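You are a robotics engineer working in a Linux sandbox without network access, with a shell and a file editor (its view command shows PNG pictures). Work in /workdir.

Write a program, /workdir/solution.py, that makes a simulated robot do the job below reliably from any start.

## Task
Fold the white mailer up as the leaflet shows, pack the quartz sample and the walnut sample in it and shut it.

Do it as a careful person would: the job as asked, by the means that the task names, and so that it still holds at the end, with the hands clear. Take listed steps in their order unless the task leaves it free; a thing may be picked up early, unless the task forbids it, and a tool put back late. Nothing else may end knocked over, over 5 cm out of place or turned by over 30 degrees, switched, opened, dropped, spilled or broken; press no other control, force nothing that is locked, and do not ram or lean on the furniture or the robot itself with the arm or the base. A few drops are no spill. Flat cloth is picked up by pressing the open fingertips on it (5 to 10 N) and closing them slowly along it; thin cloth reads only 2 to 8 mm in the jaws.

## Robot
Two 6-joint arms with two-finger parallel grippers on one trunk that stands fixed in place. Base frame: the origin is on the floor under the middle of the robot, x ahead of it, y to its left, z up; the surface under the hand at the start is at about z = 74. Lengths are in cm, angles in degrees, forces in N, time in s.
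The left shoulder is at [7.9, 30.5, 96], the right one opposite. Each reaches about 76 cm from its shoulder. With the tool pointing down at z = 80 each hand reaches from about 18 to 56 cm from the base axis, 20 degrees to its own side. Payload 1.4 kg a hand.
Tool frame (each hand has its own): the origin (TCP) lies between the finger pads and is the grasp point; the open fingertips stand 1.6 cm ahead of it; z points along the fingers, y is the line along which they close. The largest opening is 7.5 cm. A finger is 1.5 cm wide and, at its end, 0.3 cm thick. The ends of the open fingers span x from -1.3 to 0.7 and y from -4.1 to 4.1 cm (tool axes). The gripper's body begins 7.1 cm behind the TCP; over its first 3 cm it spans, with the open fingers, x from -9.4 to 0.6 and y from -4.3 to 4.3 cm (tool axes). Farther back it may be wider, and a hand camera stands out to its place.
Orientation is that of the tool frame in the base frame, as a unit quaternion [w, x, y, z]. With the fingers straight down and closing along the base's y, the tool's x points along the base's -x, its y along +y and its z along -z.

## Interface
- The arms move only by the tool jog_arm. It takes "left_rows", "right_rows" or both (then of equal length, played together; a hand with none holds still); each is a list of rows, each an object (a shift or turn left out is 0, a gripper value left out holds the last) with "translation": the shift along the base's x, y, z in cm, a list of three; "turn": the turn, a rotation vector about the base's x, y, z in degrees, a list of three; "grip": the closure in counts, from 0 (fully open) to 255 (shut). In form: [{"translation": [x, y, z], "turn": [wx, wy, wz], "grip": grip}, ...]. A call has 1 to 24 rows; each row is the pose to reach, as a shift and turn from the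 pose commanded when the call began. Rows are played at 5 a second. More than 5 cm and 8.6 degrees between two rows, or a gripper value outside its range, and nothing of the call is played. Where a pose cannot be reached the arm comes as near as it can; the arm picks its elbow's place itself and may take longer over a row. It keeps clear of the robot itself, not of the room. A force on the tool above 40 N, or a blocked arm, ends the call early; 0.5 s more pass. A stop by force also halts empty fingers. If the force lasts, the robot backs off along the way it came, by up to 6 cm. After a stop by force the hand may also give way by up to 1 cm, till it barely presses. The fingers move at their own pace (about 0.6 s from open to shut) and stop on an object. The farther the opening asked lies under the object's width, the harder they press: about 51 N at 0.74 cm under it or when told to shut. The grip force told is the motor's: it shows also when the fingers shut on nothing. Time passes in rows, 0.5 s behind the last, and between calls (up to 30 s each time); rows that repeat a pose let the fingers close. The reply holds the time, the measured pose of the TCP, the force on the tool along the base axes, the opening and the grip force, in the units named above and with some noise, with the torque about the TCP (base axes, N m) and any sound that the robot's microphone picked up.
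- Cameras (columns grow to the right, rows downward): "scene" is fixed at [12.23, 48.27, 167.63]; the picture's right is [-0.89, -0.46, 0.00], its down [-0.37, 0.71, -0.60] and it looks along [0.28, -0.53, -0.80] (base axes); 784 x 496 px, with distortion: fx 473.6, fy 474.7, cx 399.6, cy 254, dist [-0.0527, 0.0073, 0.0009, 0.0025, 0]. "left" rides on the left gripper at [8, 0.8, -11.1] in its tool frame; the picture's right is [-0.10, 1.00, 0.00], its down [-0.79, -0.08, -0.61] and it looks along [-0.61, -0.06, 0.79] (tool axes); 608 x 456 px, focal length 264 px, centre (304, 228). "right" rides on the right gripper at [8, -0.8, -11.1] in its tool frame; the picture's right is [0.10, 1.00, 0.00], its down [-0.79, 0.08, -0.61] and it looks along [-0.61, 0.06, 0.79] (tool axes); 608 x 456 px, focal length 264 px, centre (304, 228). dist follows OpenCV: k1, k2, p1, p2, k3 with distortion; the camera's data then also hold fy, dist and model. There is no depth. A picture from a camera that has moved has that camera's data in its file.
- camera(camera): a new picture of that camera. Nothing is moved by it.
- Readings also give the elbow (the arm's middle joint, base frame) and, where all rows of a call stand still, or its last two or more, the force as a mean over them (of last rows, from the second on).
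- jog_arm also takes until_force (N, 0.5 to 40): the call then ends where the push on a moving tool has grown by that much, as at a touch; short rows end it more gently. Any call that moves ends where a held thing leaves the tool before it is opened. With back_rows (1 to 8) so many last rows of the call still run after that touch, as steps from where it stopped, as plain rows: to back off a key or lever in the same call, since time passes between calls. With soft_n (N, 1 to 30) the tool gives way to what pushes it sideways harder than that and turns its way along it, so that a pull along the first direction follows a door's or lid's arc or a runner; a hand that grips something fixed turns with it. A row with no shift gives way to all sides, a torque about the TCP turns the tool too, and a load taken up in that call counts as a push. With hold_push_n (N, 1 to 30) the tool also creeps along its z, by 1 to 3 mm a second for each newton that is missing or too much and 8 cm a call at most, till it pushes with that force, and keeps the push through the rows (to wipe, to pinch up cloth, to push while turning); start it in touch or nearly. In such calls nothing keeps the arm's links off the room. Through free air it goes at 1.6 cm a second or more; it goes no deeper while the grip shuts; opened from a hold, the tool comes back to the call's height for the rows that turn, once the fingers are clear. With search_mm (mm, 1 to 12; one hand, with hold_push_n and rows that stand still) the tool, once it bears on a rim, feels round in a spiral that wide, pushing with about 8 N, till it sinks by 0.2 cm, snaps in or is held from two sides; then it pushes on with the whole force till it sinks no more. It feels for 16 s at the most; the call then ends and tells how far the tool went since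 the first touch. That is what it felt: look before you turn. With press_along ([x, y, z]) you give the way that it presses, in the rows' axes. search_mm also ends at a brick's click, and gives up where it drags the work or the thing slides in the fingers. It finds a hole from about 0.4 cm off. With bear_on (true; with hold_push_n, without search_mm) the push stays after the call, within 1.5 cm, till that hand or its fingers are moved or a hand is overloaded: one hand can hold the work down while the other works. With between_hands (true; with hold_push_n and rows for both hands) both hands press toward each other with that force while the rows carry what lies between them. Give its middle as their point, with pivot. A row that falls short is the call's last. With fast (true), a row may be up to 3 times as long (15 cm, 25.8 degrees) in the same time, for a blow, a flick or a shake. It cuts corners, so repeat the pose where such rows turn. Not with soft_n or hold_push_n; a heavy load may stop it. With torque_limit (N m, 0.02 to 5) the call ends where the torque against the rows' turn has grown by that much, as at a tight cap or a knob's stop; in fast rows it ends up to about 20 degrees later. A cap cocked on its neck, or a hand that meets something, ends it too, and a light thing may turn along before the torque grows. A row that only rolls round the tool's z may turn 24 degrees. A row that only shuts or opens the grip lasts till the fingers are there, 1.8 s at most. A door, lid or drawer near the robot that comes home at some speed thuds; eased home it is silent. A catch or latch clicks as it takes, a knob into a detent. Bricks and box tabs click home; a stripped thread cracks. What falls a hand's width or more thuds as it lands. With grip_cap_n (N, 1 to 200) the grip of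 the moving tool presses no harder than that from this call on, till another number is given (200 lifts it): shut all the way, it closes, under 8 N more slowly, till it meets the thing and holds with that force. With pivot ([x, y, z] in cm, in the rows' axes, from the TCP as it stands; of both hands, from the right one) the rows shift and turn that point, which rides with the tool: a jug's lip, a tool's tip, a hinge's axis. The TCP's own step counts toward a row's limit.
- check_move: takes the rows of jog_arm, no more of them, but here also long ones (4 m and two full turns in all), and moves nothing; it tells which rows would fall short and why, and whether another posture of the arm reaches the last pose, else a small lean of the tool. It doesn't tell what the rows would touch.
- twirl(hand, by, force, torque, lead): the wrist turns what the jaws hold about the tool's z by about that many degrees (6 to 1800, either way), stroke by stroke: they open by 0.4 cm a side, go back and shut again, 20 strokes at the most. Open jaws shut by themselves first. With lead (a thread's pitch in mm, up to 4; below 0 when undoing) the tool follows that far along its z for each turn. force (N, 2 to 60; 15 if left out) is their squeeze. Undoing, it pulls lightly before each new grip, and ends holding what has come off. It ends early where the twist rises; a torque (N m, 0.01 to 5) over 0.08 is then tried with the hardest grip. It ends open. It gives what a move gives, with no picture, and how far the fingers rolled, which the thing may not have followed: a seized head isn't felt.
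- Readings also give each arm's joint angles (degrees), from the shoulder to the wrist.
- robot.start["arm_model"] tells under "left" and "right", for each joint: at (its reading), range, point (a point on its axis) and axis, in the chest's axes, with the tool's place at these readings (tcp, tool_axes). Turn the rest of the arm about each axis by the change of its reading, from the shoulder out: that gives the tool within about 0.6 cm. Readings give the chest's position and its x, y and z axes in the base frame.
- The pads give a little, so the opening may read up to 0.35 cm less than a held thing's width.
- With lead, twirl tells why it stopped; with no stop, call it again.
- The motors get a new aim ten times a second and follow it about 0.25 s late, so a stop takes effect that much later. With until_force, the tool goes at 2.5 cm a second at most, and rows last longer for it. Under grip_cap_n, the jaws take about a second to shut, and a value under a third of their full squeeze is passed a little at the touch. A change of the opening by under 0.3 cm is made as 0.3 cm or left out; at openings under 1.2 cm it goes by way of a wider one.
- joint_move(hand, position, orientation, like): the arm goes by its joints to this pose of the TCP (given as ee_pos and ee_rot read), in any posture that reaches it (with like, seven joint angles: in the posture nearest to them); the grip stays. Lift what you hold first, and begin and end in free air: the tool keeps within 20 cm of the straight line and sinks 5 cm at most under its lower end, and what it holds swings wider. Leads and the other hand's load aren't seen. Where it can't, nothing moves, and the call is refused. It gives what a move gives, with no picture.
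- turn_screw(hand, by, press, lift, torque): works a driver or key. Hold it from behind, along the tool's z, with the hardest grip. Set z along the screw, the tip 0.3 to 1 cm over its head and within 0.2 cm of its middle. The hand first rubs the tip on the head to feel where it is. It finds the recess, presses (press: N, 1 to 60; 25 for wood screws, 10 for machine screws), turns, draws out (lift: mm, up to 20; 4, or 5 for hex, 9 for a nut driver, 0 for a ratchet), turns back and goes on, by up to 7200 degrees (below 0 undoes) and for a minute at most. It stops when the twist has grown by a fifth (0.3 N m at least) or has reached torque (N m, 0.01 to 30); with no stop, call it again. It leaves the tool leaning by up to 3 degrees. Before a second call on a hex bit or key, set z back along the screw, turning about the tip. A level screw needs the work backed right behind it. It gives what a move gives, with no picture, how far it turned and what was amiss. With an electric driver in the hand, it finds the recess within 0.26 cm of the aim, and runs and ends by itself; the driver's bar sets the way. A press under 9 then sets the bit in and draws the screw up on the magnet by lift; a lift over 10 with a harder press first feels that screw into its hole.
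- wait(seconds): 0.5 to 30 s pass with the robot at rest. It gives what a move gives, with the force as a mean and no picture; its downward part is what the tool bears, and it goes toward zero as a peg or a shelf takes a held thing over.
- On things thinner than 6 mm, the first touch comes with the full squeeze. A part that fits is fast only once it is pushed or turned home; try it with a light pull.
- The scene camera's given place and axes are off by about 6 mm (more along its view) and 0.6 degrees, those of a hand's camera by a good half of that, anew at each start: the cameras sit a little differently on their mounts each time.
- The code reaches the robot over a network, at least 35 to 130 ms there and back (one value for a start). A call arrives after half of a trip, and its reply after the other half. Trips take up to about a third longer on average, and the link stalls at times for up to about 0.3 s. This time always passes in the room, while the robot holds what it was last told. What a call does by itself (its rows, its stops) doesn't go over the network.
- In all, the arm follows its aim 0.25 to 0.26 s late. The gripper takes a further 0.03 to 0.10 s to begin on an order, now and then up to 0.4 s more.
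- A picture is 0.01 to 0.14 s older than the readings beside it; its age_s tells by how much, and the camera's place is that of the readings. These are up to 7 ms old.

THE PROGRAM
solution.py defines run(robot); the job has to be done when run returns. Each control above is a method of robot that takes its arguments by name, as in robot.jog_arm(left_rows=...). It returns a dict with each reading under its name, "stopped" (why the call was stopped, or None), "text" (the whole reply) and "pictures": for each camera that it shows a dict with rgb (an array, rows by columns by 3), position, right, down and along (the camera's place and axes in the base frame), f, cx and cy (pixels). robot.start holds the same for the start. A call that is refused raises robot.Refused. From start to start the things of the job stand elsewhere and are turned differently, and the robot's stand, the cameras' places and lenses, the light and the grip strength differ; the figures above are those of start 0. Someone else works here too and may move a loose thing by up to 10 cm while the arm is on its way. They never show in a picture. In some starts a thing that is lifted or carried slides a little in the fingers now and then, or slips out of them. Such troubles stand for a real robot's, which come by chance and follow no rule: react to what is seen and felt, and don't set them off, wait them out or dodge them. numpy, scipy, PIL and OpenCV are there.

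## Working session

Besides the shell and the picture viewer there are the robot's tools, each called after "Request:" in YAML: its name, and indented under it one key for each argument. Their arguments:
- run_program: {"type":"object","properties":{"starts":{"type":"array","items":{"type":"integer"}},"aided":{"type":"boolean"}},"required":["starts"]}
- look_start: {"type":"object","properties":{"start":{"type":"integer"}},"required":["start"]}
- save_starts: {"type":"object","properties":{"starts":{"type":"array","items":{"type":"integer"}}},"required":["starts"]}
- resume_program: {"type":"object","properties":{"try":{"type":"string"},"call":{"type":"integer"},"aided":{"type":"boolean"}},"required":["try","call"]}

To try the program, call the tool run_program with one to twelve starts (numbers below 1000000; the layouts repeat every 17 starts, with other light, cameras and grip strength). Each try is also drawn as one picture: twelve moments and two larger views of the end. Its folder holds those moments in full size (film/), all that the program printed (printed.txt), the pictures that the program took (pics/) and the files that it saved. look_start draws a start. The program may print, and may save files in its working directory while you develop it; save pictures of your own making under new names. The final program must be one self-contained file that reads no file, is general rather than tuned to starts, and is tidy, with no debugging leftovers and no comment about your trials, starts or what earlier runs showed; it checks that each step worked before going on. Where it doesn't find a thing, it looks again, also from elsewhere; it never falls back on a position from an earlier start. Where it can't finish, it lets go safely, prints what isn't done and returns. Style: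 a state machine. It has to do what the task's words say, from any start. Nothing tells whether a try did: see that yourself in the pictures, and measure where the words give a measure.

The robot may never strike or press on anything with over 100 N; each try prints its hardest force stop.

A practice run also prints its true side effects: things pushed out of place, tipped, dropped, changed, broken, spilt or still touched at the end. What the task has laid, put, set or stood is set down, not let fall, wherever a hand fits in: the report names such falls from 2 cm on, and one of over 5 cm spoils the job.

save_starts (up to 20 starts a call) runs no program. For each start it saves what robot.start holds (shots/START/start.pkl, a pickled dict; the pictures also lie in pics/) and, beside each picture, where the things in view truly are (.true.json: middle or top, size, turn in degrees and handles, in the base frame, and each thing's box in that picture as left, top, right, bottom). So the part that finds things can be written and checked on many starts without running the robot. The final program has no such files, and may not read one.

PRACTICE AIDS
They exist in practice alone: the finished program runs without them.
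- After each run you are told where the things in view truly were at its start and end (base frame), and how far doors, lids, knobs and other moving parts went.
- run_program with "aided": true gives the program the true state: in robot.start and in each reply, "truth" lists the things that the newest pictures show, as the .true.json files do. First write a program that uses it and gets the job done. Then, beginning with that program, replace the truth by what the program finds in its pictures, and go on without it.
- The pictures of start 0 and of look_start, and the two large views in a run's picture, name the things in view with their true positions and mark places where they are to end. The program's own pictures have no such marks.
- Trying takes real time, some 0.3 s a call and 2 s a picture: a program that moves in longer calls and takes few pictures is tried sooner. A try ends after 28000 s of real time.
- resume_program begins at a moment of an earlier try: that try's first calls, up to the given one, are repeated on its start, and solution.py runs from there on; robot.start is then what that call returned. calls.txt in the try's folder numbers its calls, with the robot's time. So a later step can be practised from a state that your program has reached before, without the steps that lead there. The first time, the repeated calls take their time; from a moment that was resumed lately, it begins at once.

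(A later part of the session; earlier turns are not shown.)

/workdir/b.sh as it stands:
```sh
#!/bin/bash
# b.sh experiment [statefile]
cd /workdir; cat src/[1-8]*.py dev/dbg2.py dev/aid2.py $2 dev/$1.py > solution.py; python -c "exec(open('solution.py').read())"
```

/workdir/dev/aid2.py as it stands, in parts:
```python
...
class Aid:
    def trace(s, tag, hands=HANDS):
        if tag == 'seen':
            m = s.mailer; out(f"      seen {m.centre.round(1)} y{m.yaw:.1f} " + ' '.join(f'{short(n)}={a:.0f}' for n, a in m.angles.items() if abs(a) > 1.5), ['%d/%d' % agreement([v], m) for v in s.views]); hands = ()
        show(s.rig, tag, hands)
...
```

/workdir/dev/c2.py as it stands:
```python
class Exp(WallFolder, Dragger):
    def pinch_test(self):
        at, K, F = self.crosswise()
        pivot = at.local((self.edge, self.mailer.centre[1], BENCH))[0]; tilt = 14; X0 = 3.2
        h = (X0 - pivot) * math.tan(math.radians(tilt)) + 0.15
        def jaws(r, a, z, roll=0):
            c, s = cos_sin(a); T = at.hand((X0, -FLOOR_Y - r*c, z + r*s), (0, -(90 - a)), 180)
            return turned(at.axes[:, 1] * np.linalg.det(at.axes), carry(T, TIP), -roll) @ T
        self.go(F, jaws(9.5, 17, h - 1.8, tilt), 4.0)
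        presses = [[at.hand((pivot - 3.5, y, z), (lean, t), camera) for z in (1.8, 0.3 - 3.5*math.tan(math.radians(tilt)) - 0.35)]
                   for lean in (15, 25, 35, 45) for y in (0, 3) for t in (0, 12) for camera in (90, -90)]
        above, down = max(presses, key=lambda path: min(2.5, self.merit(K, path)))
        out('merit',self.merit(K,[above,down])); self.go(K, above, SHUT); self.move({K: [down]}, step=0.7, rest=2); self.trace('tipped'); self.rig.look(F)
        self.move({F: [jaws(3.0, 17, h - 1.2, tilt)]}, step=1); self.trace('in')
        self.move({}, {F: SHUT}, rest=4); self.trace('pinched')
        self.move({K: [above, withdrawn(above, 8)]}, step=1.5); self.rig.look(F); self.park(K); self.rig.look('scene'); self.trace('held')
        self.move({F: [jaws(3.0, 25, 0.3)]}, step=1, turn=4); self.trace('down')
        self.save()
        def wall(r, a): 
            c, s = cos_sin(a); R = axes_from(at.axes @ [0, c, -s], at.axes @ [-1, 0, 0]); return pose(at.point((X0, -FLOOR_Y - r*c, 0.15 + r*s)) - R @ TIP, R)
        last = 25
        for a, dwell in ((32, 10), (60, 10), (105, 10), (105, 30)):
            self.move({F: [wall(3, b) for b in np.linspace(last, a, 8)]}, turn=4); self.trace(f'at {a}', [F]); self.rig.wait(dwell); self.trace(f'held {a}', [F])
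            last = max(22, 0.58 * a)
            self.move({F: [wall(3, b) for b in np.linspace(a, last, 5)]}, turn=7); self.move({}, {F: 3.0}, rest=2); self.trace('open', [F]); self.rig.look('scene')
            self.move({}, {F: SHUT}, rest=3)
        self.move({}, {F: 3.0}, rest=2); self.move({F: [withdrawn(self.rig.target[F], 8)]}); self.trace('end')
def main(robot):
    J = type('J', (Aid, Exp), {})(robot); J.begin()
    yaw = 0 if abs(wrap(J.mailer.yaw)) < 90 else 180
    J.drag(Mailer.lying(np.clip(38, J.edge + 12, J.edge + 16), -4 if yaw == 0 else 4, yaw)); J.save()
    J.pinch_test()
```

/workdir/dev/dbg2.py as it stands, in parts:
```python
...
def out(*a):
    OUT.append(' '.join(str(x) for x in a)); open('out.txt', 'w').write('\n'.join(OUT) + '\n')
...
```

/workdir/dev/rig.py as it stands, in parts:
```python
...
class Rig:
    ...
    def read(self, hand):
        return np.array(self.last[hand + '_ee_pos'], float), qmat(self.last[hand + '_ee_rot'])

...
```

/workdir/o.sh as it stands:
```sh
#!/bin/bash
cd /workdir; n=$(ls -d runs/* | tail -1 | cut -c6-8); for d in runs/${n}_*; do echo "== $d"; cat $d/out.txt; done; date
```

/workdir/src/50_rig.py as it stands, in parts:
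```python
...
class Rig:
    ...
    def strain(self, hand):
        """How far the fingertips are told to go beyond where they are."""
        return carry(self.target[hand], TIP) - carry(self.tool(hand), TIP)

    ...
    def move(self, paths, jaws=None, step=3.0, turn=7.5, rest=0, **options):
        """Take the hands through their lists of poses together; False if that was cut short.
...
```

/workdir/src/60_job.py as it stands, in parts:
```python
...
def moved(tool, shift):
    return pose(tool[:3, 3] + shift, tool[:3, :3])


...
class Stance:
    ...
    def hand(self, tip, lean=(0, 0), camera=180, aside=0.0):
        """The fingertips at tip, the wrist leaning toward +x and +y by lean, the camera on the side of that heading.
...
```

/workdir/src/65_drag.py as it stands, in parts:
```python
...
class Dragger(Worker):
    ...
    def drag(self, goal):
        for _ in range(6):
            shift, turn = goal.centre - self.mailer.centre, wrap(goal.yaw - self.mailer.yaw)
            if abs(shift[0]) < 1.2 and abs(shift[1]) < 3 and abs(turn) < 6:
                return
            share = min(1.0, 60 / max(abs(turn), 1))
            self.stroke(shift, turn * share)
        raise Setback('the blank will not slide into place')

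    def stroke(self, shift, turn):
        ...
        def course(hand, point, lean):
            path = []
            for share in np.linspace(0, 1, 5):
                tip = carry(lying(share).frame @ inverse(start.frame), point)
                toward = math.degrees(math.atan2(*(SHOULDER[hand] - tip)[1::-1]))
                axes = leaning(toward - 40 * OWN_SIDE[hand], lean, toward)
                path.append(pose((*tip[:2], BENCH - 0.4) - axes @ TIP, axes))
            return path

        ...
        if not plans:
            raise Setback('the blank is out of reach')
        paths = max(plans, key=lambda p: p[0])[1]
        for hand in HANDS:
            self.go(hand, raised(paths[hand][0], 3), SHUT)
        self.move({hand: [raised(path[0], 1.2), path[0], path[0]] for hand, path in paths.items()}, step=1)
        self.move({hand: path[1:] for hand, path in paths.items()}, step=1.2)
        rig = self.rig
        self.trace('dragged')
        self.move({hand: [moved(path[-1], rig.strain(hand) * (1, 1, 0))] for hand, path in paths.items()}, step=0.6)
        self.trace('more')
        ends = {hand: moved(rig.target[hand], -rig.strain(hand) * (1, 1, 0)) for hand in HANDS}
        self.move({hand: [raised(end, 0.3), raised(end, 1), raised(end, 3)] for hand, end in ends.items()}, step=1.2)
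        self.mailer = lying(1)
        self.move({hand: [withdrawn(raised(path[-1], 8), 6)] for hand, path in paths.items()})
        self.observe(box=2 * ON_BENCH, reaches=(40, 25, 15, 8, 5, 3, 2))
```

```bash
cd /workdir && ./o.sh
```

```text
== runs/025_start11
[[-1.3 -0.7 0.6 -3.1 0.2 1.1 -0.7 -0.2 -0.1 0 -0.1 0]
 [-1.7 -0 0.7 0.2 -0.3 1.4 -0.3 0.1 0.5 0.1 0.2 0.2]]
[40 t=99] dragged: [36.5, 1.4, 74.1] y-175.0 t0  | l s[-1.3 1.9 -0.7] F[3 -4 5] o0.0 | r s[-1.8 1.6 -0.6] F[4 -6 16] o0.0
[41 t=101] more: [35.6, 2.8, 74.2] y-175.0 t0  | l s[-1.8 2 -0.6] F[3 -2 9] o0.0 | r s[-2.3 1.5 -0.6] F[6 -8 21] o0.0
      seen [36.2 2.1 74.2] y-176.7  ['177/179', '124/129', '118/152']
[46 t=104] seen: [35.6, 2.8, 74.2] y-175.0 t0 
[50 t=111] dragged: [35.6, 2.8, 74.1] y-175.0 t0  | l s[-0.7 1.4 -0.6] F[-0 -2 14] o0.0 | r s[-1.5 1.5 -0.5] F[3 -10 19] o0.0
[51 t=112] more: [35.2, 3.5, 74.2] y-176.0 t0  | l s[-1.1 1.9 -0.7] F[2 -4 11] o0.0 | r s[-2.3 2 -0.6] F[6 -9 19] o0.0
      seen [35.8 2.9 74.2] y-177.4  ['174/175', '125/132', '109/151']
[56 t=116] seen: [35.2, 3.5, 74.2] y-176.0 t0 
SAVE 56
merit 2.1389232305138393
[59 t=125] tipped: [35.1, 3.5, 74.5] y-176.0 t1 o+=-4 r+=-8 i+=-8 | l s[0.1 -0.1 -0] F[-0 -0 1] o4.0 | r s[0.2 0.1 -0.4] F[-2 -1 2] o0.0
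[61 t=127] in: [35.1, 3.5, 74.5] y-176.0 t1 o+=-4 r+=-8 i+=-8 | l s[0 -0 -0.2] F[0 0 2] o4.0 | r s[0.2 0.1 -0.4] F[-0 -1 2] o0.0
[62 t=129] pinched: [35.1, 3.5, 74.5] y-176.0 t1 o+=-4 r+=-8 i+=-8 | l s[0.1 -0 -0.2] F[0 2 0] o0.0 | r s[0.2 0.1 -0.4] F[-1 -1 3] o0.0
[67 t=137] held: [35.2, 3.5, 74.2] y-176.0 t0  | l s[0.1 0 -0.1] F[0 1 1] o0.0 | r s[-0 -0.1 0] F[1 -1 -0] o0.0
[68 t=139] down: [35.2, 3.5, 74.2] y-176.0 t0  | l s[0 -0 -0.2] F[-2 -1 2] o0.0 | r s[-0 -0.1 0] F[2 -1 -0] o0.0
SAVE 68
[69 t=141] at 32: [35.2, 3.5, 74.2] y-176.0 t0  | l s[-0 0 -0] F[3 0 -2] o0.0
[70 t=151] held 32: [35.2, 3.5, 74.2] y-176.0 t0  | l s[-0 0 -0] F[1 1 -0] o0.0
[72 t=155] open: [35.2, 3.5, 74.2] y-176.0 t0  | l s[0.1 0.2 -0.7] F[2 1 2] o2.96
[75 t=160] at 60: [35.2, 3.5, 74.2] y-176.0 t0  | l s[-0 -0.1 0.1] F[3 -0 -1] o0.0
[76 t=171] held 60: [35.2, 3.5, 74.2] y-176.0 t0  | l s[-0 -0.1 0.1] F[1 1 -0] o0.0
[78 t=174] open: [35.2, 3.5, 74.2] y-176.0 t0  | l s[0 -0.1 0] F[1 0 -0] o2.99
[81 t=180] at 105: [35.2, 3.5, 74.2] y-176.0 t0  | l s[0 0 -0] F[-2 2 0] o0.0
[82 t=191] held 105: [35.2, 3.5, 74.2] y-176.0 t0  | l s[0 0.1 0] F[-1 1 1] o0.0
[84 t=195] open: [35.2, 3.5, 74.2] y-176.0 t0  | l s[0.1 -0.1 0.2] F[2 -0 -0] o2.99
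[87 t=200] at 105: [35.2, 3.5, 74.2] y-176.0 t0  | l s[0.1 -0.1 0] F[-3 2 -0] o0.0
[88 t=231] held 105: [35.2, 3.5, 74.2] y-176.0 t0  | l s[-0 0.1 -0] F[-1 1 0] o0.0
[90 t=235] open: [35.2, 3.5, 74.2] y-176.0 t0  | l s[0.2 -0.2 0.1] F[2 -1 -2] o2.99
[94 t=239] end: [35.2, 3.5, 74.2] y-176.0 t0  | l s[0.1 -0.1 0.3] F[-0 0 -1] o2.99 | r s[-0.1 -0.1 0] F[-1 -0 1] o0.0
== runs/025_start16
[[0.7 0.1 0.2 0.2 -2.1 4.1 0 0.2 -0.3 -0.1 0 0.1]
 [0.4 0.2 0.5 0.1 -1.6 -1.3 0 -0.1 -0.5 0.1 0 -0.1]]
[39 t=98] dragged: [43.9, -4.7, 74.2] y-2.0 t0  | l s[-3.6 1 -0.7] F[5 1 9] o0.0 | r s[-2.6 -0.5 -0.6] F[4 -2 7] o0.0
[40 t=100] more: [40.9, -4.8, 74.1] y-3.0 t0  | l s[-3.4 1.8 -0.7] F[6 -2 9] o0.0 | r s[-2 -0.9 -0.7] F[3 1 6] o0.0
      seen [40.7 -5 74.2] y-3.0  ['168/169', '192/193', '124/150']
[45 t=103] seen: [40.9, -4.8, 74.2] y-3.0 t0 
[49 t=111] dragged: [40.9, -4.8, 74.1] y-3.0 t0  | l s[-2.5 1.1 -0.7] F[6 -1 10] o0.0 | r s[-2 0.7 -0.5] F[6 -4 11] o0.0
[50 t=112] more: [39.4, -4.1, 74.2] y-3.0 t0  | l s[-2.9 1.4 -0.7] F[6 -1 6] o0.0 | r s[-2.3 0.4 -0.5] F[5 -3 11] o0.0
      seen [39.2 -4.2 74.2] y-2.9  ['140/141', '168/170', '129/151']
[55 t=116] seen: [39.4, -4.1, 74.2] y-3.0 t0 
SAVE 55
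merit 2.8460557929799584
[58 t=124] tipped: [39.3, -4.1, 74.5] y-3.0 t1 i-=-8 r-=-11 o-=-6 | l s[0.3 -0.2 -0.3] F[-1 3 3] o0.0 | r s[-0.1 0 0] F[0 1 1] o3.99
[60 t=126] in: [39.3, -4.1, 74.5] y-3.0 t1 i-=-8 r-=-11 o-=-6 | l s[0.3 -0.2 -0.3] F[-1 2 4] o0.0 | r s[0.1 0 -0.1] F[2 -1 0] o3.99
[61 t=128] pinched: [39.3, -4.1, 74.5] y-3.0 t1 i-=-8 r-=-11 o-=-6 | l s[0.3 -0.2 -0.3] F[-1 2 3] o0.0 | r s[0 0 -0.2] F[-1 1 1] o0.0
[66 t=137] held: [39.5, -4.1, 74.2] y-3.0 t0  | l s[0.2 0.2 0.1] F[1 2 2] o0.0 | r s[0 0 -0.2] F[-1 0 1] o0.0
[67 t=138] down: [39.5, -4.1, 74.2] y-3.0 t0  | l s[0.2 0.2 0.1] F[1 2 0] o0.0 | r s[-0.1 0 -0.2] F[-2 0 2] o0.0
SAVE 67
[68 t=141] at 32: [39.5, -4.1, 74.2] y-3.0 t0  | r s[0.1 0 0.1] F[2 -0 -2] o0.0
[69 t=151] held 32: [39.5, -4.1, 74.2] y-3.0 t0  | r s[0.1 -0 0] F[1 -0 -1] o0.0
[71 t=154] open: [39.5, -4.1, 74.2] y-3.0 t0  | r s[-0 -0.1 -0.3] F[2 -0 1] o3.0
[74 t=159] at 60: [39.5, -4.1, 74.2] y-3.0 t0  | r s[-0 0 0] F[-0 -1 -1] o0.0
[75 t=170] held 60: [39.5, -4.1, 74.2] y-3.0 t0  | r s[-0.1 0 -0] F[0 0 -1] o0.0
[77 t=173] open: [39.5, -4.1, 74.2] y-3.0 t0  | r s[-0.1 0.1 -0] F[0 -1 0] o3.0
[80 t=179] at 105: [39.5, -4.1, 74.2] y-3.0 t0  | r s[-0 -0 -0.1] F[-4 -2 0] o0.0
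[81 t=190] held 105: [39.5, -4.1, 74.2] y-3.0 t0  | r s[-0 -0.1 -0.1] F[-2 -2 0] o0.0
[83 t=194] open: [39.5, -4.1, 74.2] y-3.0 t0  | r s[-0 0.1 0] F[0 1 -0] o3.0
[86 t=199] at 105: [39.5, -4.1, 74.2] y-3.0 t0  | r s[0 -0 -0.1] F[-4 -3 0] o0.0
[87 t=230] held 105: [39.5, -4.1, 74.2] y-3.0 t0  | r s[-0 -0 -0.1] F[-0 -2 0] o0.0
[89 t=233] open: [39.5, -4.1, 74.2] y-3.0 t0  | r s[0.1 0.2 0.1] F[2 0 -2] o3.0
[93 t=237] end: [39.5, -4.1, 74.2] y-3.0 t0  | l s[0.2 0.2 0] F[1 1 0] o0.0 | r s[0.1 -0 0.1] F[1 0 -2] o3.0
== runs/025_start3
[[-1.1 0 0.2 -1.7 -0.4 -1.6 -0.3 -0.4 0.4 0.3 0.1 0.6]
 [-1.9 0.1 0.5 1 0.1 3 0 0 -0.1 0.2 -0.2 0.2]]
[39 t=88] dragged: [41.1, 2.4, 74.2] y-168.0 t0  | l s[-1.4 1.4 -0.5] F[3 -3 8] o0.0 | r s[-2.7 -0.2 -0.8] F[4 -3 9] o0.0
[40 t=89] more: [39.5, 3.2, 74.1] y-171.0 t0  | l s[-1.6 1.6 -0.6] F[3 -5 7] o0.0 | r s[-2.6 -1.2 -0.9] F[5 1 5] o0.0
      seen [39.7 2.5 74.2] y-172.4  ['177/178', '125/127', '122/136']
[45 t=92] seen: [39.4, 3.2, 74.2] y-171.0 t0 
[49 t=99] dragged: [39.4, 3.3, 74.1] y-171.0 t0  | l s[-0.5 1.2 -0.5] F[2 -4 7] o0.0 | r s[-2.3 1 -0.5] F[5 -7 18] o0.0
[50 t=101] more: [38.7, 4.3, 74.1] y-173.0 t0  | l s[-0.6 1.3 -0.5] F[2 -2 8] o0.0 | r s[-3.1 0.6 -0.6] F[7 -5 14] o0.0
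      seen [38.9 3.6 74.2] y-174.6  ['169/171', '128/138', '120/143']
[55 t=104] seen: [38.7, 4.3, 74.2] y-173.0 t0 
SAVE 55
merit 2.603424286796647
[58 t=113] tipped: [38.6, 4.3, 74.6] y-173.0 t1 i+=-7 r+=-9 o+=-8 | l s[-0 -0 0.2] F[-1 -1 1] o4.01 | r s[0.2 0.1 -0.3] F[-1 -2 2] o0.0
[60 t=115] in: [38.6, 4.3, 74.6] y-173.0 t1 i+=-7 r+=-9 o+=-8 | l s[-0 -0.1 -0.2] F[-0 0 1] o4.01 | r s[0.2 0.1 -0.3] F[1 1 2] o0.0
[61 t=117] pinched: [38.6, 4.3, 74.6] y-173.0 t1 i+=-7 r+=-9 o+=-7 | l s[0 -0.1 -0.1] F[-1 0 1] o0.0 | r s[0.2 0.1 -0.3] F[1 -0 3] o0.0
[66 t=125] held: [38.7, 4.3, 74.2] y-173.0 t0  | l s[0 -0.1 -0.1] F[0 0 0] o0.0 | r s[0.1 -0 0.1] F[2 -2 1] o0.0
[67 t=127] down: [38.7, 4.3, 74.2] y-173.0 t0  | l s[-0 0 -0.2] F[-1 0 1] o0.0 | r s[0.1 -0 0.1] F[1 -1 2] o0.0
SAVE 67
[68 t=129] at 32: [38.7, 4.3, 74.2] y-173.0 t0  | l s[-0 -0 0.1] F[1 0 -2] o0.0
[69 t=139] held 32: [38.7, 4.3, 74.2] y-173.0 t0  | l s[-0.1 -0 0.1] F[0 -0 -1] o0.0
[71 t=142] open: [38.7, 4.3, 74.2] y-173.0 t0  | l s[-0 0.1 -0.5] F[-2 -1 3] o2.99
[74 t=148] at 60: [38.7, 4.3, 74.2] y-173.0 t0  | l s[0 0.1 0.1] F[1 -0 -2] o0.0
[75 t=158] held 60: [38.7, 4.3, 74.2] y-173.0 t0  | l s[-0 0.1 0.1] F[0 0 0] o0.0
[77 t=161] open: [38.7, 4.3, 74.2] y-173.0 t0  | l s[-0.1 -0.1 0.2] F[1 -0 0] o2.99
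[80 t=168] at 105: [38.7, 4.3, 74.2] y-173.0 t0  | l s[-0.1 0.2 -0.1] F[-4 2 0] o0.0
[81 t=179] held 105: [38.7, 4.3, 74.2] y-173.0 t0  | l s[-0.1 0.2 -0.1] F[-2 1 0] o0.0
[83 t=182] open: [38.7, 4.3, 74.2] y-173.0 t0  | l s[0.1 -0.2 0.1] F[3 -0 -1] o2.99
[86 t=188] at 105: [38.7, 4.3, 74.2] y-173.0 t0  | l s[0.1 0.1 0] F[-4 3 0] o0.0
[87 t=218] held 105: [38.7, 4.3, 74.2] y-173.0 t0  | l s[0.1 0.1 0.1] F[-1 0 -0] o0.0
[89 t=222] open: [38.7, 4.3, 74.2] y-173.0 t0  | l s[0 -0.1 0.1] F[1 0 -1] o2.99
[93 t=227] end: [38.7, 4.3, 74.2] y-173.0 t0  | l s[0.1 -0.1 0.1] F[1 0 -2] o2.99 | r s[0.1 0 0.1] F[0 -0 0] o0.0
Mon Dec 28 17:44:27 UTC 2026
```

```bash
cd /workdir && cat runs/017_start9/out.txt | cut -c1-260 | head -30; echo; cat runs/016_start4/out.txt | cut -c1-260 | head -20
```

```text
   ! 3 stopped in row 5 (left hand): the force on the tool changed by as much as was asked; the commanded pose now lies on the row's line, as far along as the tool got {'stopped in row 5 (left hand)': "the force on the tool changed by as much as was asked; the
[5 t=21.8] drag: [35.3, 0.8, 74.2] y-76.0 t0 
[9 t=25.4] press 0.3: [35.2, 0.8, 75.0] y-76.0 t6 F=-2.7 lo=0.5 rfe=0.2 B=-1.1
      left read-cmd [-0.   -0.11 -0.2 ] [ 0.5 -0.6  0.6] p [23.99  4.32 75.65] F [0.4, -1.0, 2.5] open 0.0
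[10 t=26.4] press -0.3: [34.9, 0.7, 75.9] y-77.0 t15 F=-2.6 lo=0.5 rfe=0.2 B=-1.1
      left read-cmd [-0.08 -0.05 -0.18] [ 0.7 -0.4  0.5] p [23.91  4.38 75.07] F [0.9, 0.2, 3.3] open 0.0
[11 t=27.4] press -0.9: [34.2, 0.4, 76.3] y-80.0 t20 F=-2.6 lo=0.5 rfe=0.2 B=-1.1
      left read-cmd [-0.2   0.17 -0.03] [1.  0.3 0.5] p [23.79  4.6  74.62] F [-2.7, 2.9, 3.3] open 0.0
[13 t=29.5] under: [33.8, 1.4, 76.1] y-77.0 t20 ri=0.2 rt=0.3 F=-2.3 ro=1.3 lo=0.3 rfe=0.3 B=-1.5
[15 t=31.5] released: [34.0, 1.4, 75.2] y-77.0 t5 ri=2.0 rt=2.4 F=-1.5 ro=5.2 lo=4.1 rfe=0.3 lt=0.3 li=0.2 B=-1.5
   ! 17 stopped in row 4 (left hand): the force on the tool changed by as much as was asked; the commanded pose now lies on the row's line, as far along as the tool got {'stopped in row 4 (left hand)': "the force on the tool changed by as much as was asked; th
      left read-cmd [-0.25  0.09  0.98] [-0.1  1.2  0.1] p [32.22  6.5  76.57] F [1.2, 2.2, 30.2] open 7.48
[18 t=36.9] hold: [34.0, 1.4, 74.2] y-77.0 t0 ri=6.1 rt=6.8 lo=0.7 ro=12.6 F=-0.8 lbe=1.3 lt=0.4 rfe=0.3 li=0.2
      right read-cmd [ 0.01 -0.54 -0.45] [-1.2 -0.4  0.5] p [ 37.61 -16.07  76.47] F [3.0, -4.0, 0.0] open 0.0
[19 t=38.5] in: [34.0, 1.4, 74.2] y-77.0 t0 rt=10.5 ri=9.7 ro=23.3 lo=0.7 rfe=0.3 lbe=1.3 lt=0.4 li=0.2
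      right read-cmd [ 0.03 -0.43 -0.51] [-1.2 -0.2  0.2] p [ 37.04 -13.42  78.09] F [3.3, -0.7, -3.2] open 0.0
[21 t=40.2] fold 45: [34.0, 1.4, 74.2] y-77.0 t0 rt=9.1 ro=40.6 ri=7.0 lo=0.7 rfe=0.3 lbe=1.3 lt=0.4 li=0.2
[22 t=41.6] back 45: [34.0, 1.4, 74.2] y-77.0 t0 rt=5.7 ri=4.2 ro=29.0 lo=0.7 rfe=0.3 lbe=1.3 lt=0.4 li=0.2
      right read-cmd [-0.02 -0.48 -0.46] [-1.2 -0.2  0.3] p [ 36.76 -12.46  78.94] F [3.1, -2.8, -1.0] open 0.0
[23 t=43.4] fold 60: [34.0, 1.4, 74.2] y-77.0 t0 rt=2.4 ro=52.7 ri=1.3 lo=0.7 rfe=0.3 lbe=1.3 lt=0.4 li=0.2
[24 t=44.9] back 60: [34.0, 1.4, 74.2] y-77.0 t0 rt=4.0 ri=2.7 ro=30.6 lo=0.7 rfe=0.3 lbe=1.3 lt=0.4 li=0.2
      right read-cmd [ 0.1  -0.36 -0.51] [-0.9 -0.6  0.4] p [36.25 -9.63 79.87] F [0.9, -1.9, -1.3] open 0.0
[25 t=47.5] fold 90: [34.0, 1.4, 74.2] y-77.0 t0 rt=1.1 ro=85.2 lo=0.7 rfe=0.3 lbe=1.3 lt=0.4 li=0.2
[26 t=49.9] back 90: [34.0, 1.4, 74.2] y-77.0 t0 rt=1.3 ro=40.5 lo=0.7 rfe=0.3 lbe=1.3 lt=0.4 li=0.2
      right read-cmd [ 0.09 -0.55 -0.13] [-1.3 -0.4  0.2] p [35.51 -6.65 79.93] F [-1.6, -3.5, 0.1] open 0.0
[27 t=53.7] fold 120: [34.0, 1.4, 74.2] y-77.0 t0 rt=2.3 ro=114.3 ri=0.9 lo=0.7 rfe=0.3 lbe=1.2 lt=0.4 li=0.2
[28 t=57.3] back 120: [34.0, 1.4, 74.2] y-77.0 t0 rt=2.3 ro=57.2 ri=0.9 lo=0.7 rfe=0.3 lbe=1.2 lt=0.4 li=0.2
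      right read-cmd [ 0.07 -0.77  0.26] [-1.5  0.1  0.4] p [35.02 -4.82 78.51] F [-0.7, -3.7, 9.9] open 0.0
[29 t=61.7] fold 150: [34.0, 1.4, 74.1] y-77.0 t0 rt=2.2 ro=141.0 ri=0.9 lo=0.7 rfe=0.3 lbe=1.2 lt=0.4 li=0.2
[30 t=66.0] back 150: [34.0, 1.4, 74.2] y-77.0 t0 ro=72.3 rt=2.2 lo=0.7 ri=0.9 rfe=0.3 lbe=1.2 lt=0.4 li=0.2

   ! 1 None {'left hand out of reach, approached as far as the arm can': 'row 17 (row 17: joint 4 at its end (1 is at the shoulder); short by 1.5 cm and 1.0 degrees)'}
   ! 4 None {'left hand out of reach, approached as far as the arm can': 'row 1 (row 1: joint 4 at its end (1 is at the shoulder); short by 0.6 cm and 0.0 degrees)'}
      left read-cmd [-0.26  0.13 -0.12] [ 0.3  0.6 -0. ] p [47.63  5.68 81.03] F [2.1, -1.3, -0.5] open 7.5
[5 t=6.2] : [48.4, -5.3, 74.1] y31.0 t0 
   ! 6 None {'right hand out of reach, approached as far as the arm can': "row 17 (row 17: the arm would meet the robot's body; short by 0.4 cm and 3.0 degrees)"}
      right read-cmd [0. 0. 0.] [0. 0. 0.] p [ 24.45 -18.74  80.49] F [0.6, -0.4, 1.8] open 0.0
[6 t=10.2] down: [48.4, -5.3, 74.1] y31.0 t0 
   ! 7 None {'right hand out of reach, approached as far as the arm can': "row 1 (row 1: the arm would meet the robot's body; short by 1.0 cm and 2.0 degrees)"}
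      right read-cmd [0. 0. 0.] [0. 0. 0.] p [ 24.45 -18.74  80.49] F [-0.4, 0.4, 0.9] open 0.0
[7 t=11.1] under: [48.4, -5.3, 74.1] y31.0 t0 
   ! 8 None {'right hand out of reach, approached as far as the arm can': "row 1 (row 1: the arm would meet the robot's body; short by 1.0 cm and 3.0 degrees)"}
      right read-cmd [0. 0. 0.] [0. 0. 0.] p [ 24.45 -18.74  80.49] F [-0.2, -1.5, 1.5] open 0.0
[8 t=11.9] in: [48.4, -5.3, 74.1] y31.0 t0 
   ! 10 None {'right hand out of reach, approached as far as the arm can': "row 1 (row 1: the arm would meet the robot's body; short by 1.3 cm and 4.0 degrees)"}
      right read-cmd [0. 0. 0.] [0. 0. 0.] p [ 24.45 -18.74  80.49] F [-0.2, -0.4, -0.3] open 0.0
[10 t=12.9] fold 45: [48.4, -5.3, 74.1] y31.0 t0 
   ! 11 None {'right hand out of reach, approached as far as the arm can': "row 1 (row 1: the arm would meet the robot's body; short by 1.5 cm and 4.0 degrees)"}
[11 t=13.7] back 45: [48.4, -5.3, 74.1] y31.0 t0 
   ! 12 None {'right hand out of reach, approached as far as the arm can': "row 1 (row 1: the arm would meet the robot's body; short by 1.3 cm and 4.0 degrees)"}
      right read-cmd [0. 0. 0.] [0. 0. 0.] p [ 24.45 -18.74  80.48] F [0.1, -0.4, 1.3] open 0.0
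```

```bash
cd /workdir
python - <<'E'
p='src/65_drag.py'; s=open(p).read()
s=s.replace("BENCH - 0.4)","BENCH - 0.25)")
s=s.replace('''            share = min(1.0, 60 / max(abs(turn), 1))
            self.stroke(shift, turn * share)''','''            self.stroke(1.25 * shift, np.clip(1.25 * turn, -60, 60))''')
s=s.replace('''        self.trace('dragged')
        self.move({hand: [moved(path[-1], rig.strain(hand) * (1, 1, 0))] for hand, path in paths.items()}, step=0.6)
        self.trace('more')
''','''        for _ in range(2):
            self.move({hand: [moved(path[-1], rig.strain(hand) * (1, 1, 0))] for hand, path in paths.items()}, step=0.6)
''')
s=s.replace("abs(shift[0]) < 1.2","abs(shift[0]) < 1.0")
open(p,'w').write(s)
p='dev/c2.py'; s=open(p).read()
s=s.replace("at.hand((pivot - 3.5, y, z), (lean, t), camera) for z in (1.8, 0.3 - 3.5*math.tan(math.radians(tilt)) - 0.35)","at.hand((U, y, z), (lean, t), camera) for z in (1.8, 0.3 - (pivot - U)*math.tan(math.radians(tilt + 6)) - 0.3)")
s=s.replace("tilt = 14; X0 = 3.2","tilt = 14; X0 = 3.2; U = max(pivot - 3.5, -15.5); out('pivot', pivot)")
s=s.replace("np.clip(38, J.edge + 12, J.edge + 16)","J.edge + 11.7")
s=s.replace("for a, dwell in ((32, 10), (60, 10), (105, 10), (105, 30)):","for a, dwell in ((40, 10), (105, 10), (105, 30)):")
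open(p,'w').write(s)
E
./b.sh c2 && echo ok
```

```text
ok
```

Request:
run_program:
  starts: [11,16]
  aided: true

```text
start 11: the program ran to its end; ended at 173 s after 105 calls; force stops 0; side effects: sample mailer right inner is still touched; picture: runs/026_start11/film.png
truly, at the start (base frame, cm): white mailer middle [38.2, -2.2, 74.1], turned -173.0 degrees; quartz sample middle [35.7, 31.2, 74.9], turned -27.0 degrees; white mailer inside top [38.2, -2.6, 74.3], turned -173.0 degrees; walnut sample middle [42.3, -41.6, 74.9], turned 35.0 degrees; white mailer right front ear middle [25.2, 4.9, 74.1], turned to -0.0 degrees (shut 90.0, open 0.0); white mailer right back ear middle [27.3, -12.3, 74.1], turned to 0.0 degrees (shut 90.0, open 0.0); white mailer right outer wall middle [25.3, -3.8, 74.1], turned to -0.0 degrees (shut 90.0, open 0.0); white mailer right lid wing middle [29.3, -20.9, 74.1], turned to 0.0 degrees (shut 90.0, open 0.0); white mailer front wall middle [37.1, 6.5, 74.1], turned to 0.0 degrees (shut 90.0, open 0.0); white mailer back wall middle [39.2, -11.0, 74.1], turned to -0.0 degrees (shut 90.0, open 0.0); white mailer right wall top middle [21.8, -4.2, 74.1], turned to -0.0 degrees (shut 90.0, open 0.0); white mailer right inner wall middle [18.4, -4.6, 74.1], turned to -0.0 degrees (shut 90.0, open 0.0); white mailer lid middle [40.3, -19.6, 74.1], turned to -0.0 degrees (shut 90.0, open 0.0); white mailer tuck flap middle [41.2, -27.8, 74.1], turned to -0.0 degrees (shut 90.0, open 0.0); white mailer left back ear middle [51.1, -9.4, 74.1], turned to 0.0 degrees (shut 90.0, open 0.0); white mailer left lid wing middle [51.2, -18.3, 74.1], turned to 0.0 degrees (shut 90.0, open 0.0)
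truly, at the end (base frame, cm): white mailer middle [31.4, 4.2, 74.2], turned -174.0 degrees; quartz sample middle [35.7, 31.2, 74.9], turned -27.0 degrees; white mailer inside top [31.4, 3.8, 74.3], turned -174.0 degrees; walnut sample middle [42.3, -41.6, 74.9], turned 35.0 degrees; white mailer front wall middle [30.5, 13.0, 74.2], turned to -0.0 degrees (shut 90.0, open 0.0); white mailer back wall middle [32.3, -4.5, 74.2], turned to -0.0 degrees (shut 90.0, open 0.0); white mailer lid middle [33.2, -13.1, 74.2], turned to 0.0 degrees (shut 90.0, open 0.0); white mailer right back ear middle [20.3, -5.6, 74.2], turned to 0.1 degrees (shut 90.0, open 0.0); white mailer right lid wing middle [22.2, -14.3, 74.2], turned to 0.1 degrees (shut 90.0, open 0.0); white mailer right front ear middle [18.5, 11.6, 74.2], turned to 0.0 degrees (shut 90.0, open 0.0); white mailer left front ear middle [42.4, 14.1, 74.2], turned to 0.0 degrees (shut 90.0, open 0.0); white mailer right outer wall middle [18.4, 2.9, 74.2], turned to -0.0 degrees (shut 90.0, open 0.0); white mailer left back ear middle [44.2, -3.1, 74.2], turned to 0.2 degrees (shut 90.0, open 0.0); white mailer tuck flap middle [34.0, -21.4, 74.2], turned to 0.0 degrees (shut 90.0, open 0.0); white mailer left lid wing middle [44.1, -12.0, 74.2], turned to 0.1 degrees (shut 90.0, open 0.0); white mailer right wall top middle [15.0, 2.5, 74.1], turned to -0.1 degrees (shut 90.0, open 0.0)
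truly, parts that move: white mailer right front ear turns from 90 (shut) to 0 (open) degrees: -0 at the start, -0 to -0 on the way, 0 at the end; white mailer right back ear turns from 90 (shut) to 0 (open) degrees: 0 at the start, 0 to 0.1 on the way, 0.1 at the end; white mailer right outer wall turns from 90 (shut) to 0 (open) degrees: -0 at the start, -0 to -0 on the way, -0 at the end; white mailer right lid wing turns from 90 (shut) to 0 (open) degrees: 0 at the start, 0 to 0.1 on the way, 0.1 at the end; white mailer front wall turns from 90 (shut) to 0 (open) degrees: 0 at the start, 0 to 0 on the way, -0 at the end; white mailer back wall turns from 90 (shut) to 0 (open) degrees: -0 at the start, -0 to -0 on the way, -0 at the end; white mailer right wall top turns from 90 (shut) to 0 (open) degrees: -0 at the start, -0.1 to -0 on the way, -0.1 at the end; white mailer right inner wall turns from 90 (shut) to 0 (open) degrees: -0 at the start, -0 to -0 on the way, -0 at the end

start 16: the program ran to its end; ended at 210 s after 79 calls; force stops 0; side effects: none; picture: runs/026_start16/film.png
truly, at the start (base frame, cm): white mailer middle [49.9, -3.8, 74.1], turned 6.0 degrees; quartz sample middle [33.2, 24.8, 74.9], turned -59.0 degrees; white mailer inside top [49.9, -3.4, 74.3], turned 6.0 degrees; walnut sample middle [42.0, -31.1, 74.9], turned 116.0 degrees; white mailer tuck flap middle [47.1, 21.8, 74.1], turned to -0.0 degrees (shut 90.0, open 0.0); white mailer left lid wing middle [37.0, 12.4, 74.1], turned to 0.0 degrees (shut 90.0, open 0.0); white mailer lid middle [48.0, 13.6, 74.1], turned to -0.0 degrees (shut 90.0, open 0.0)
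truly, at the end (base frame, cm): white mailer middle [35.0, -4.3, 74.2], turned -3.0 degrees; quartz sample middle [26.5, 25.6, 74.9], turned -115.0 degrees; white mailer inside top [35.0, -3.9, 74.3], turned -3.0 degrees; walnut sample middle [42.0, -31.1, 74.9], turned 116.0 degrees; white mailer front wall middle [34.6, -11.4, 76.9], turned to 60.7 degrees (shut 90.0, open 0.0); white mailer right front ear middle [46.6, -11.9, 76.8], turned to 0.0 degrees (shut 90.0, open 0.0); white mailer right outer wall middle [48.0, -4.9, 74.2], turned to 0.5 degrees (shut 90.0, open 0.0); white mailer left front ear middle [22.7, -10.8, 76.8], turned to 0.0 degrees (shut 90.0, open 0.0); white mailer right wall top middle [51.4, -5.0, 74.2], turned to -0.1 degrees (shut 90.0, open 0.0); white mailer right inner wall middle [54.9, -5.2, 74.2], turned to -0.1 degrees (shut 90.0, open 0.0); white mailer left outer wall middle [22.0, -3.7, 74.2], turned to 0.7 degrees (shut 90.0, open 0.0); white mailer back wall middle [35.4, 4.5, 74.2], turned to -0.0 degrees (shut 90.0, open 0.0); white mailer right back ear middle [47.4, 3.8, 74.2], turned to 0.5 degrees (shut 90.0, open 0.0); white mailer left wall top middle [18.5, -3.5, 74.2], turned to -0.0 degrees (shut 90.0, open 0.0); white mailer left back ear middle [23.4, 4.9, 74.2], turned to 1.3 degrees (shut 90.0, open 0.0); white mailer left inner wall middle [15.1, -3.3, 74.3], turned to -0.0 degrees (shut 90.0, open 0.0)
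truly, parts that move: white mailer tuck flap turns from 90 (shut) to 0 (open) degrees: -0 at the start, -0 to 0.3 on the way, 0.3 at the end; white mailer left lid wing turns from 90 (shut) to 0 (open) degrees: 0 at the start, 0 to 0.1 on the way, 0.1 at the end; white mailer lid turns from 90 (shut) to 0 (open) degrees: -0 at the start, -0 to -0 on the way, -0 at the end; white mailer left front ear turns from 90 (shut) to 0 (open) degrees: -0 at the start, -0 to -0 on the way, 0 at the end; white mailer left inner wall turns from 90 (shut) to 0 (open) degrees: 0 at the start, 0 to 0 on the way, -0 at the end; white mailer left wall top turns from 90 (shut) to 0 (open) degrees: 0 at the start, 0 to 0 on the way, -0 at the end; white mailer front wall turns from 90 (shut) to 0 (open) degrees: 0 at the start, 0 to 104 on the way, 60.7 at the end; white mailer left outer wall turns from 90 (shut) to 0 (open) degrees: -0 at the start, -10 to 1.3 on the way, 0.7 at the end
```

```bash
cd /workdir && ./o.sh
```

```text
== runs/026_start11
[[-1.3 -0.8 0.6 -3.1 0.2 1.1 -0.7 -0.2 -0 0 -0.1 0.1]
 [-1.7 -0.1 0.8 0.2 -0.3 1.5 -0.3 0 0.5 0.1 0.1 0.2]]
      seen [32 3.6 74.2] y-175.2  ['167/179', '135/149', '104/173']
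[47 t=106] seen: [31.3, 4.2, 74.2] y-174.0 t0 
      seen [32 3.6 74.2] y-175.3  ['165/173', '128/140', '95/161']
[58 t=120] seen: [31.3, 4.2, 74.2] y-174.0 t0 
      seen [31.9 3.6 74.2] y-175.3  ['167/174', '128/140', '97/162']
[69 t=133] seen: [31.4, 4.2, 74.2] y-174.0 t0 
      seen [32 3.6 74.2] y-175.3  ['162/171', '128/140', '95/161']
[80 t=146] seen: [31.4, 4.2, 74.2] y-174.0 t0 
      seen [32 3.6 74.2] y-175.3  ['165/173', '130/142', '97/162']
[91 t=159] seen: [31.4, 4.2, 74.2] y-174.0 t0 
      seen [32 3.6 74.2] y-175.4  ['165/174', '130/142', '96/161']
[102 t=172] seen: [31.4, 4.2, 74.2] y-174.0 t0 
FAIL Setback('the blank will not slide into place') ['drag:864']
== runs/026_start16
[[0.7 0.1 0.2 0.2 -2.1 4.1 0 0.1 -0.3 -0.1 0 0.1]
 [0.3 0.2 0.5 0.1 -1.6 -1.3 0 -0.1 -0.5 0.1 0 -0]]
      seen [35.5 -4.6 74.2] y-1.9  ['167/173', '166/168', '112/142']
[47 t=107] seen: [35.7, -4.5, 74.2] y-2.0 t0 
SAVE 47
pivot -12.029580456631612
merit 2.981759172776806
[50 t=116] tipped: [34.9, -4.7, 78.0] y-3.0 t17 o-=-8 | l s[0.2 -0.2 -0.4] F[-1 -1 2] o0.0 | r s[0.1 0 0] F[-1 -0 -0] o3.99
[52 t=118] in: [34.9, -4.7, 78.0] y-3.0 t17 o-=-8 | l s[0.2 -0.2 -0.4] F[-0 -0 2] o0.0 | r s[0 0 -0] F[-1 0 -0] o3.99
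[53 t=119] pinched: [35.1, -4.7, 77.2] y-3.0 t13 front=15 o-=-10 | l s[0.3 -0.2 -0.4] F[-1 -0 3] o0.0 | r s[0.2 -0.1 -0.6] F[-1 0 2] o0.2
[58 t=128] held: [35.0, -4.7, 76.9] y-3.0 t13 front=12 back=2 | l s[0 0 -0.1] F[1 2 0] o0.0 | r s[0.3 -0.1 -0.6] F[0 0 1] o0.2
[59 t=130] down: [35.2, -4.7, 75.0] y-3.0 t7 front=15 back=6 | l s[0 0 -0.1] F[1 0 -0] o0.0 | r s[-0.1 -0.2 -0.6] F[-2 0 2] o0.2
SAVE 59
[60 t=132] at 40: [35.1, -4.4, 74.8] y-3.0 t6 front=31 back=6 | r s[-0.1 -0.4 -0.4] F[3 -2 -0] o0.2
[61 t=142] held 40: [35.1, -4.4, 74.8] y-3.0 t6 front=31 back=6 | r s[-0.1 -0.4 -0.4] F[2 -1 0] o0.2
[63 t=145] open: [35.0, -4.8, 74.2] y-3.0 t0 front=15 | r s[-0 0 0] F[-0 0 1] o3.0
[66 t=152] at 105: [35.1, -4.1, 74.5] y-3.0 t2 front=102 | r s[0.1 -0.1 -0.1] F[-0 -2 2] o0.2
[67 t=162] held 105: [35.1, -4.1, 74.5] y-3.0 t2 front=102 | r s[0.1 -0.2 -0.1] F[-0 -0 2] o0.2
[69 t=166] open: [34.9, -4.6, 74.2] y-3.0 t0 front=59 | r s[0.1 0.1 -0] F[-1 -1 0] o3.0
[72 t=171] at 105: [35.1, -4.3, 74.3] y-3.0 t1 front=104 | r s[0.1 -0.2 -0.2] F[-2 -2 4] o0.23
[73 t=202] held 105: [35.0, -4.3, 74.2] y-3.0 t0 front=104 | r s[0.1 -0.2 -0.2] F[1 -0 2] o0.23
[75 t=206] open: [35.0, -4.4, 74.2] y-3.0 t0 front=61 | r s[0 0 0] F[-1 0 -0] o3.04
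[79 t=210] end: [35.0, -4.3, 74.2] y-3.0 t0 front=61 | l s[0 0 -0.1] F[0 0 -0] o0.0 | r s[0.2 0.1 0.1] F[1 -0 -2] o3.04
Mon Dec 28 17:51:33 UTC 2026
```

```bash
cd /workdir && ls runs/026_start11/film runs/026_start11/pics | head -40; cat dev/mont.py
```

```text
runs/026_start11/film:
00_0s.png
01_19s.png
02_30s.png
03_54s.png
04_70s.png
05_87s.png
06_102s.png
07_120s.png
08_133s.png
09_154s.png
10_169s.png
11_173s.png

runs/026_start11/pics:
000_left.json
000_left.png
000_right.json
000_right.png
000_scene.json
000_scene.png
004_scene.json
004_scene.png
006_left.json
006_left.png
009_left.json
009_left.png
011_left.json
011_left.png
014_left.json
014_left.png
018_left.json
018_left.png
021_left.json
021_left.png
028_right.json
028_right.png
031_right.json
031_right.png
037_right.json
import sys
from PIL import Image, ImageDraw
out,cols,scale=sys.argv[1],int(sys.argv[2]),float(sys.argv[3]); fs=sys.argv[4:]
ims=[Image.open(f).convert('RGB') for f in fs]
ims=[i.resize((int(i.width*scale),int(i.height*scale)),Image.LANCZOS) for i in ims]
w=max(i.width for i in ims);h=max(i.height for i in ims)
M=Image.new('RGB',(w*cols,h*((len(ims)+cols-1)//cols)))
for j,im in enumerate(ims):
    ImageDraw.Draw(im).text((4,4),fs[j].split('/')[-1],fill=(255,0,0)); M.paste(im,((j%cols)*w,(j//cols)*h))
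M.save(out)
```

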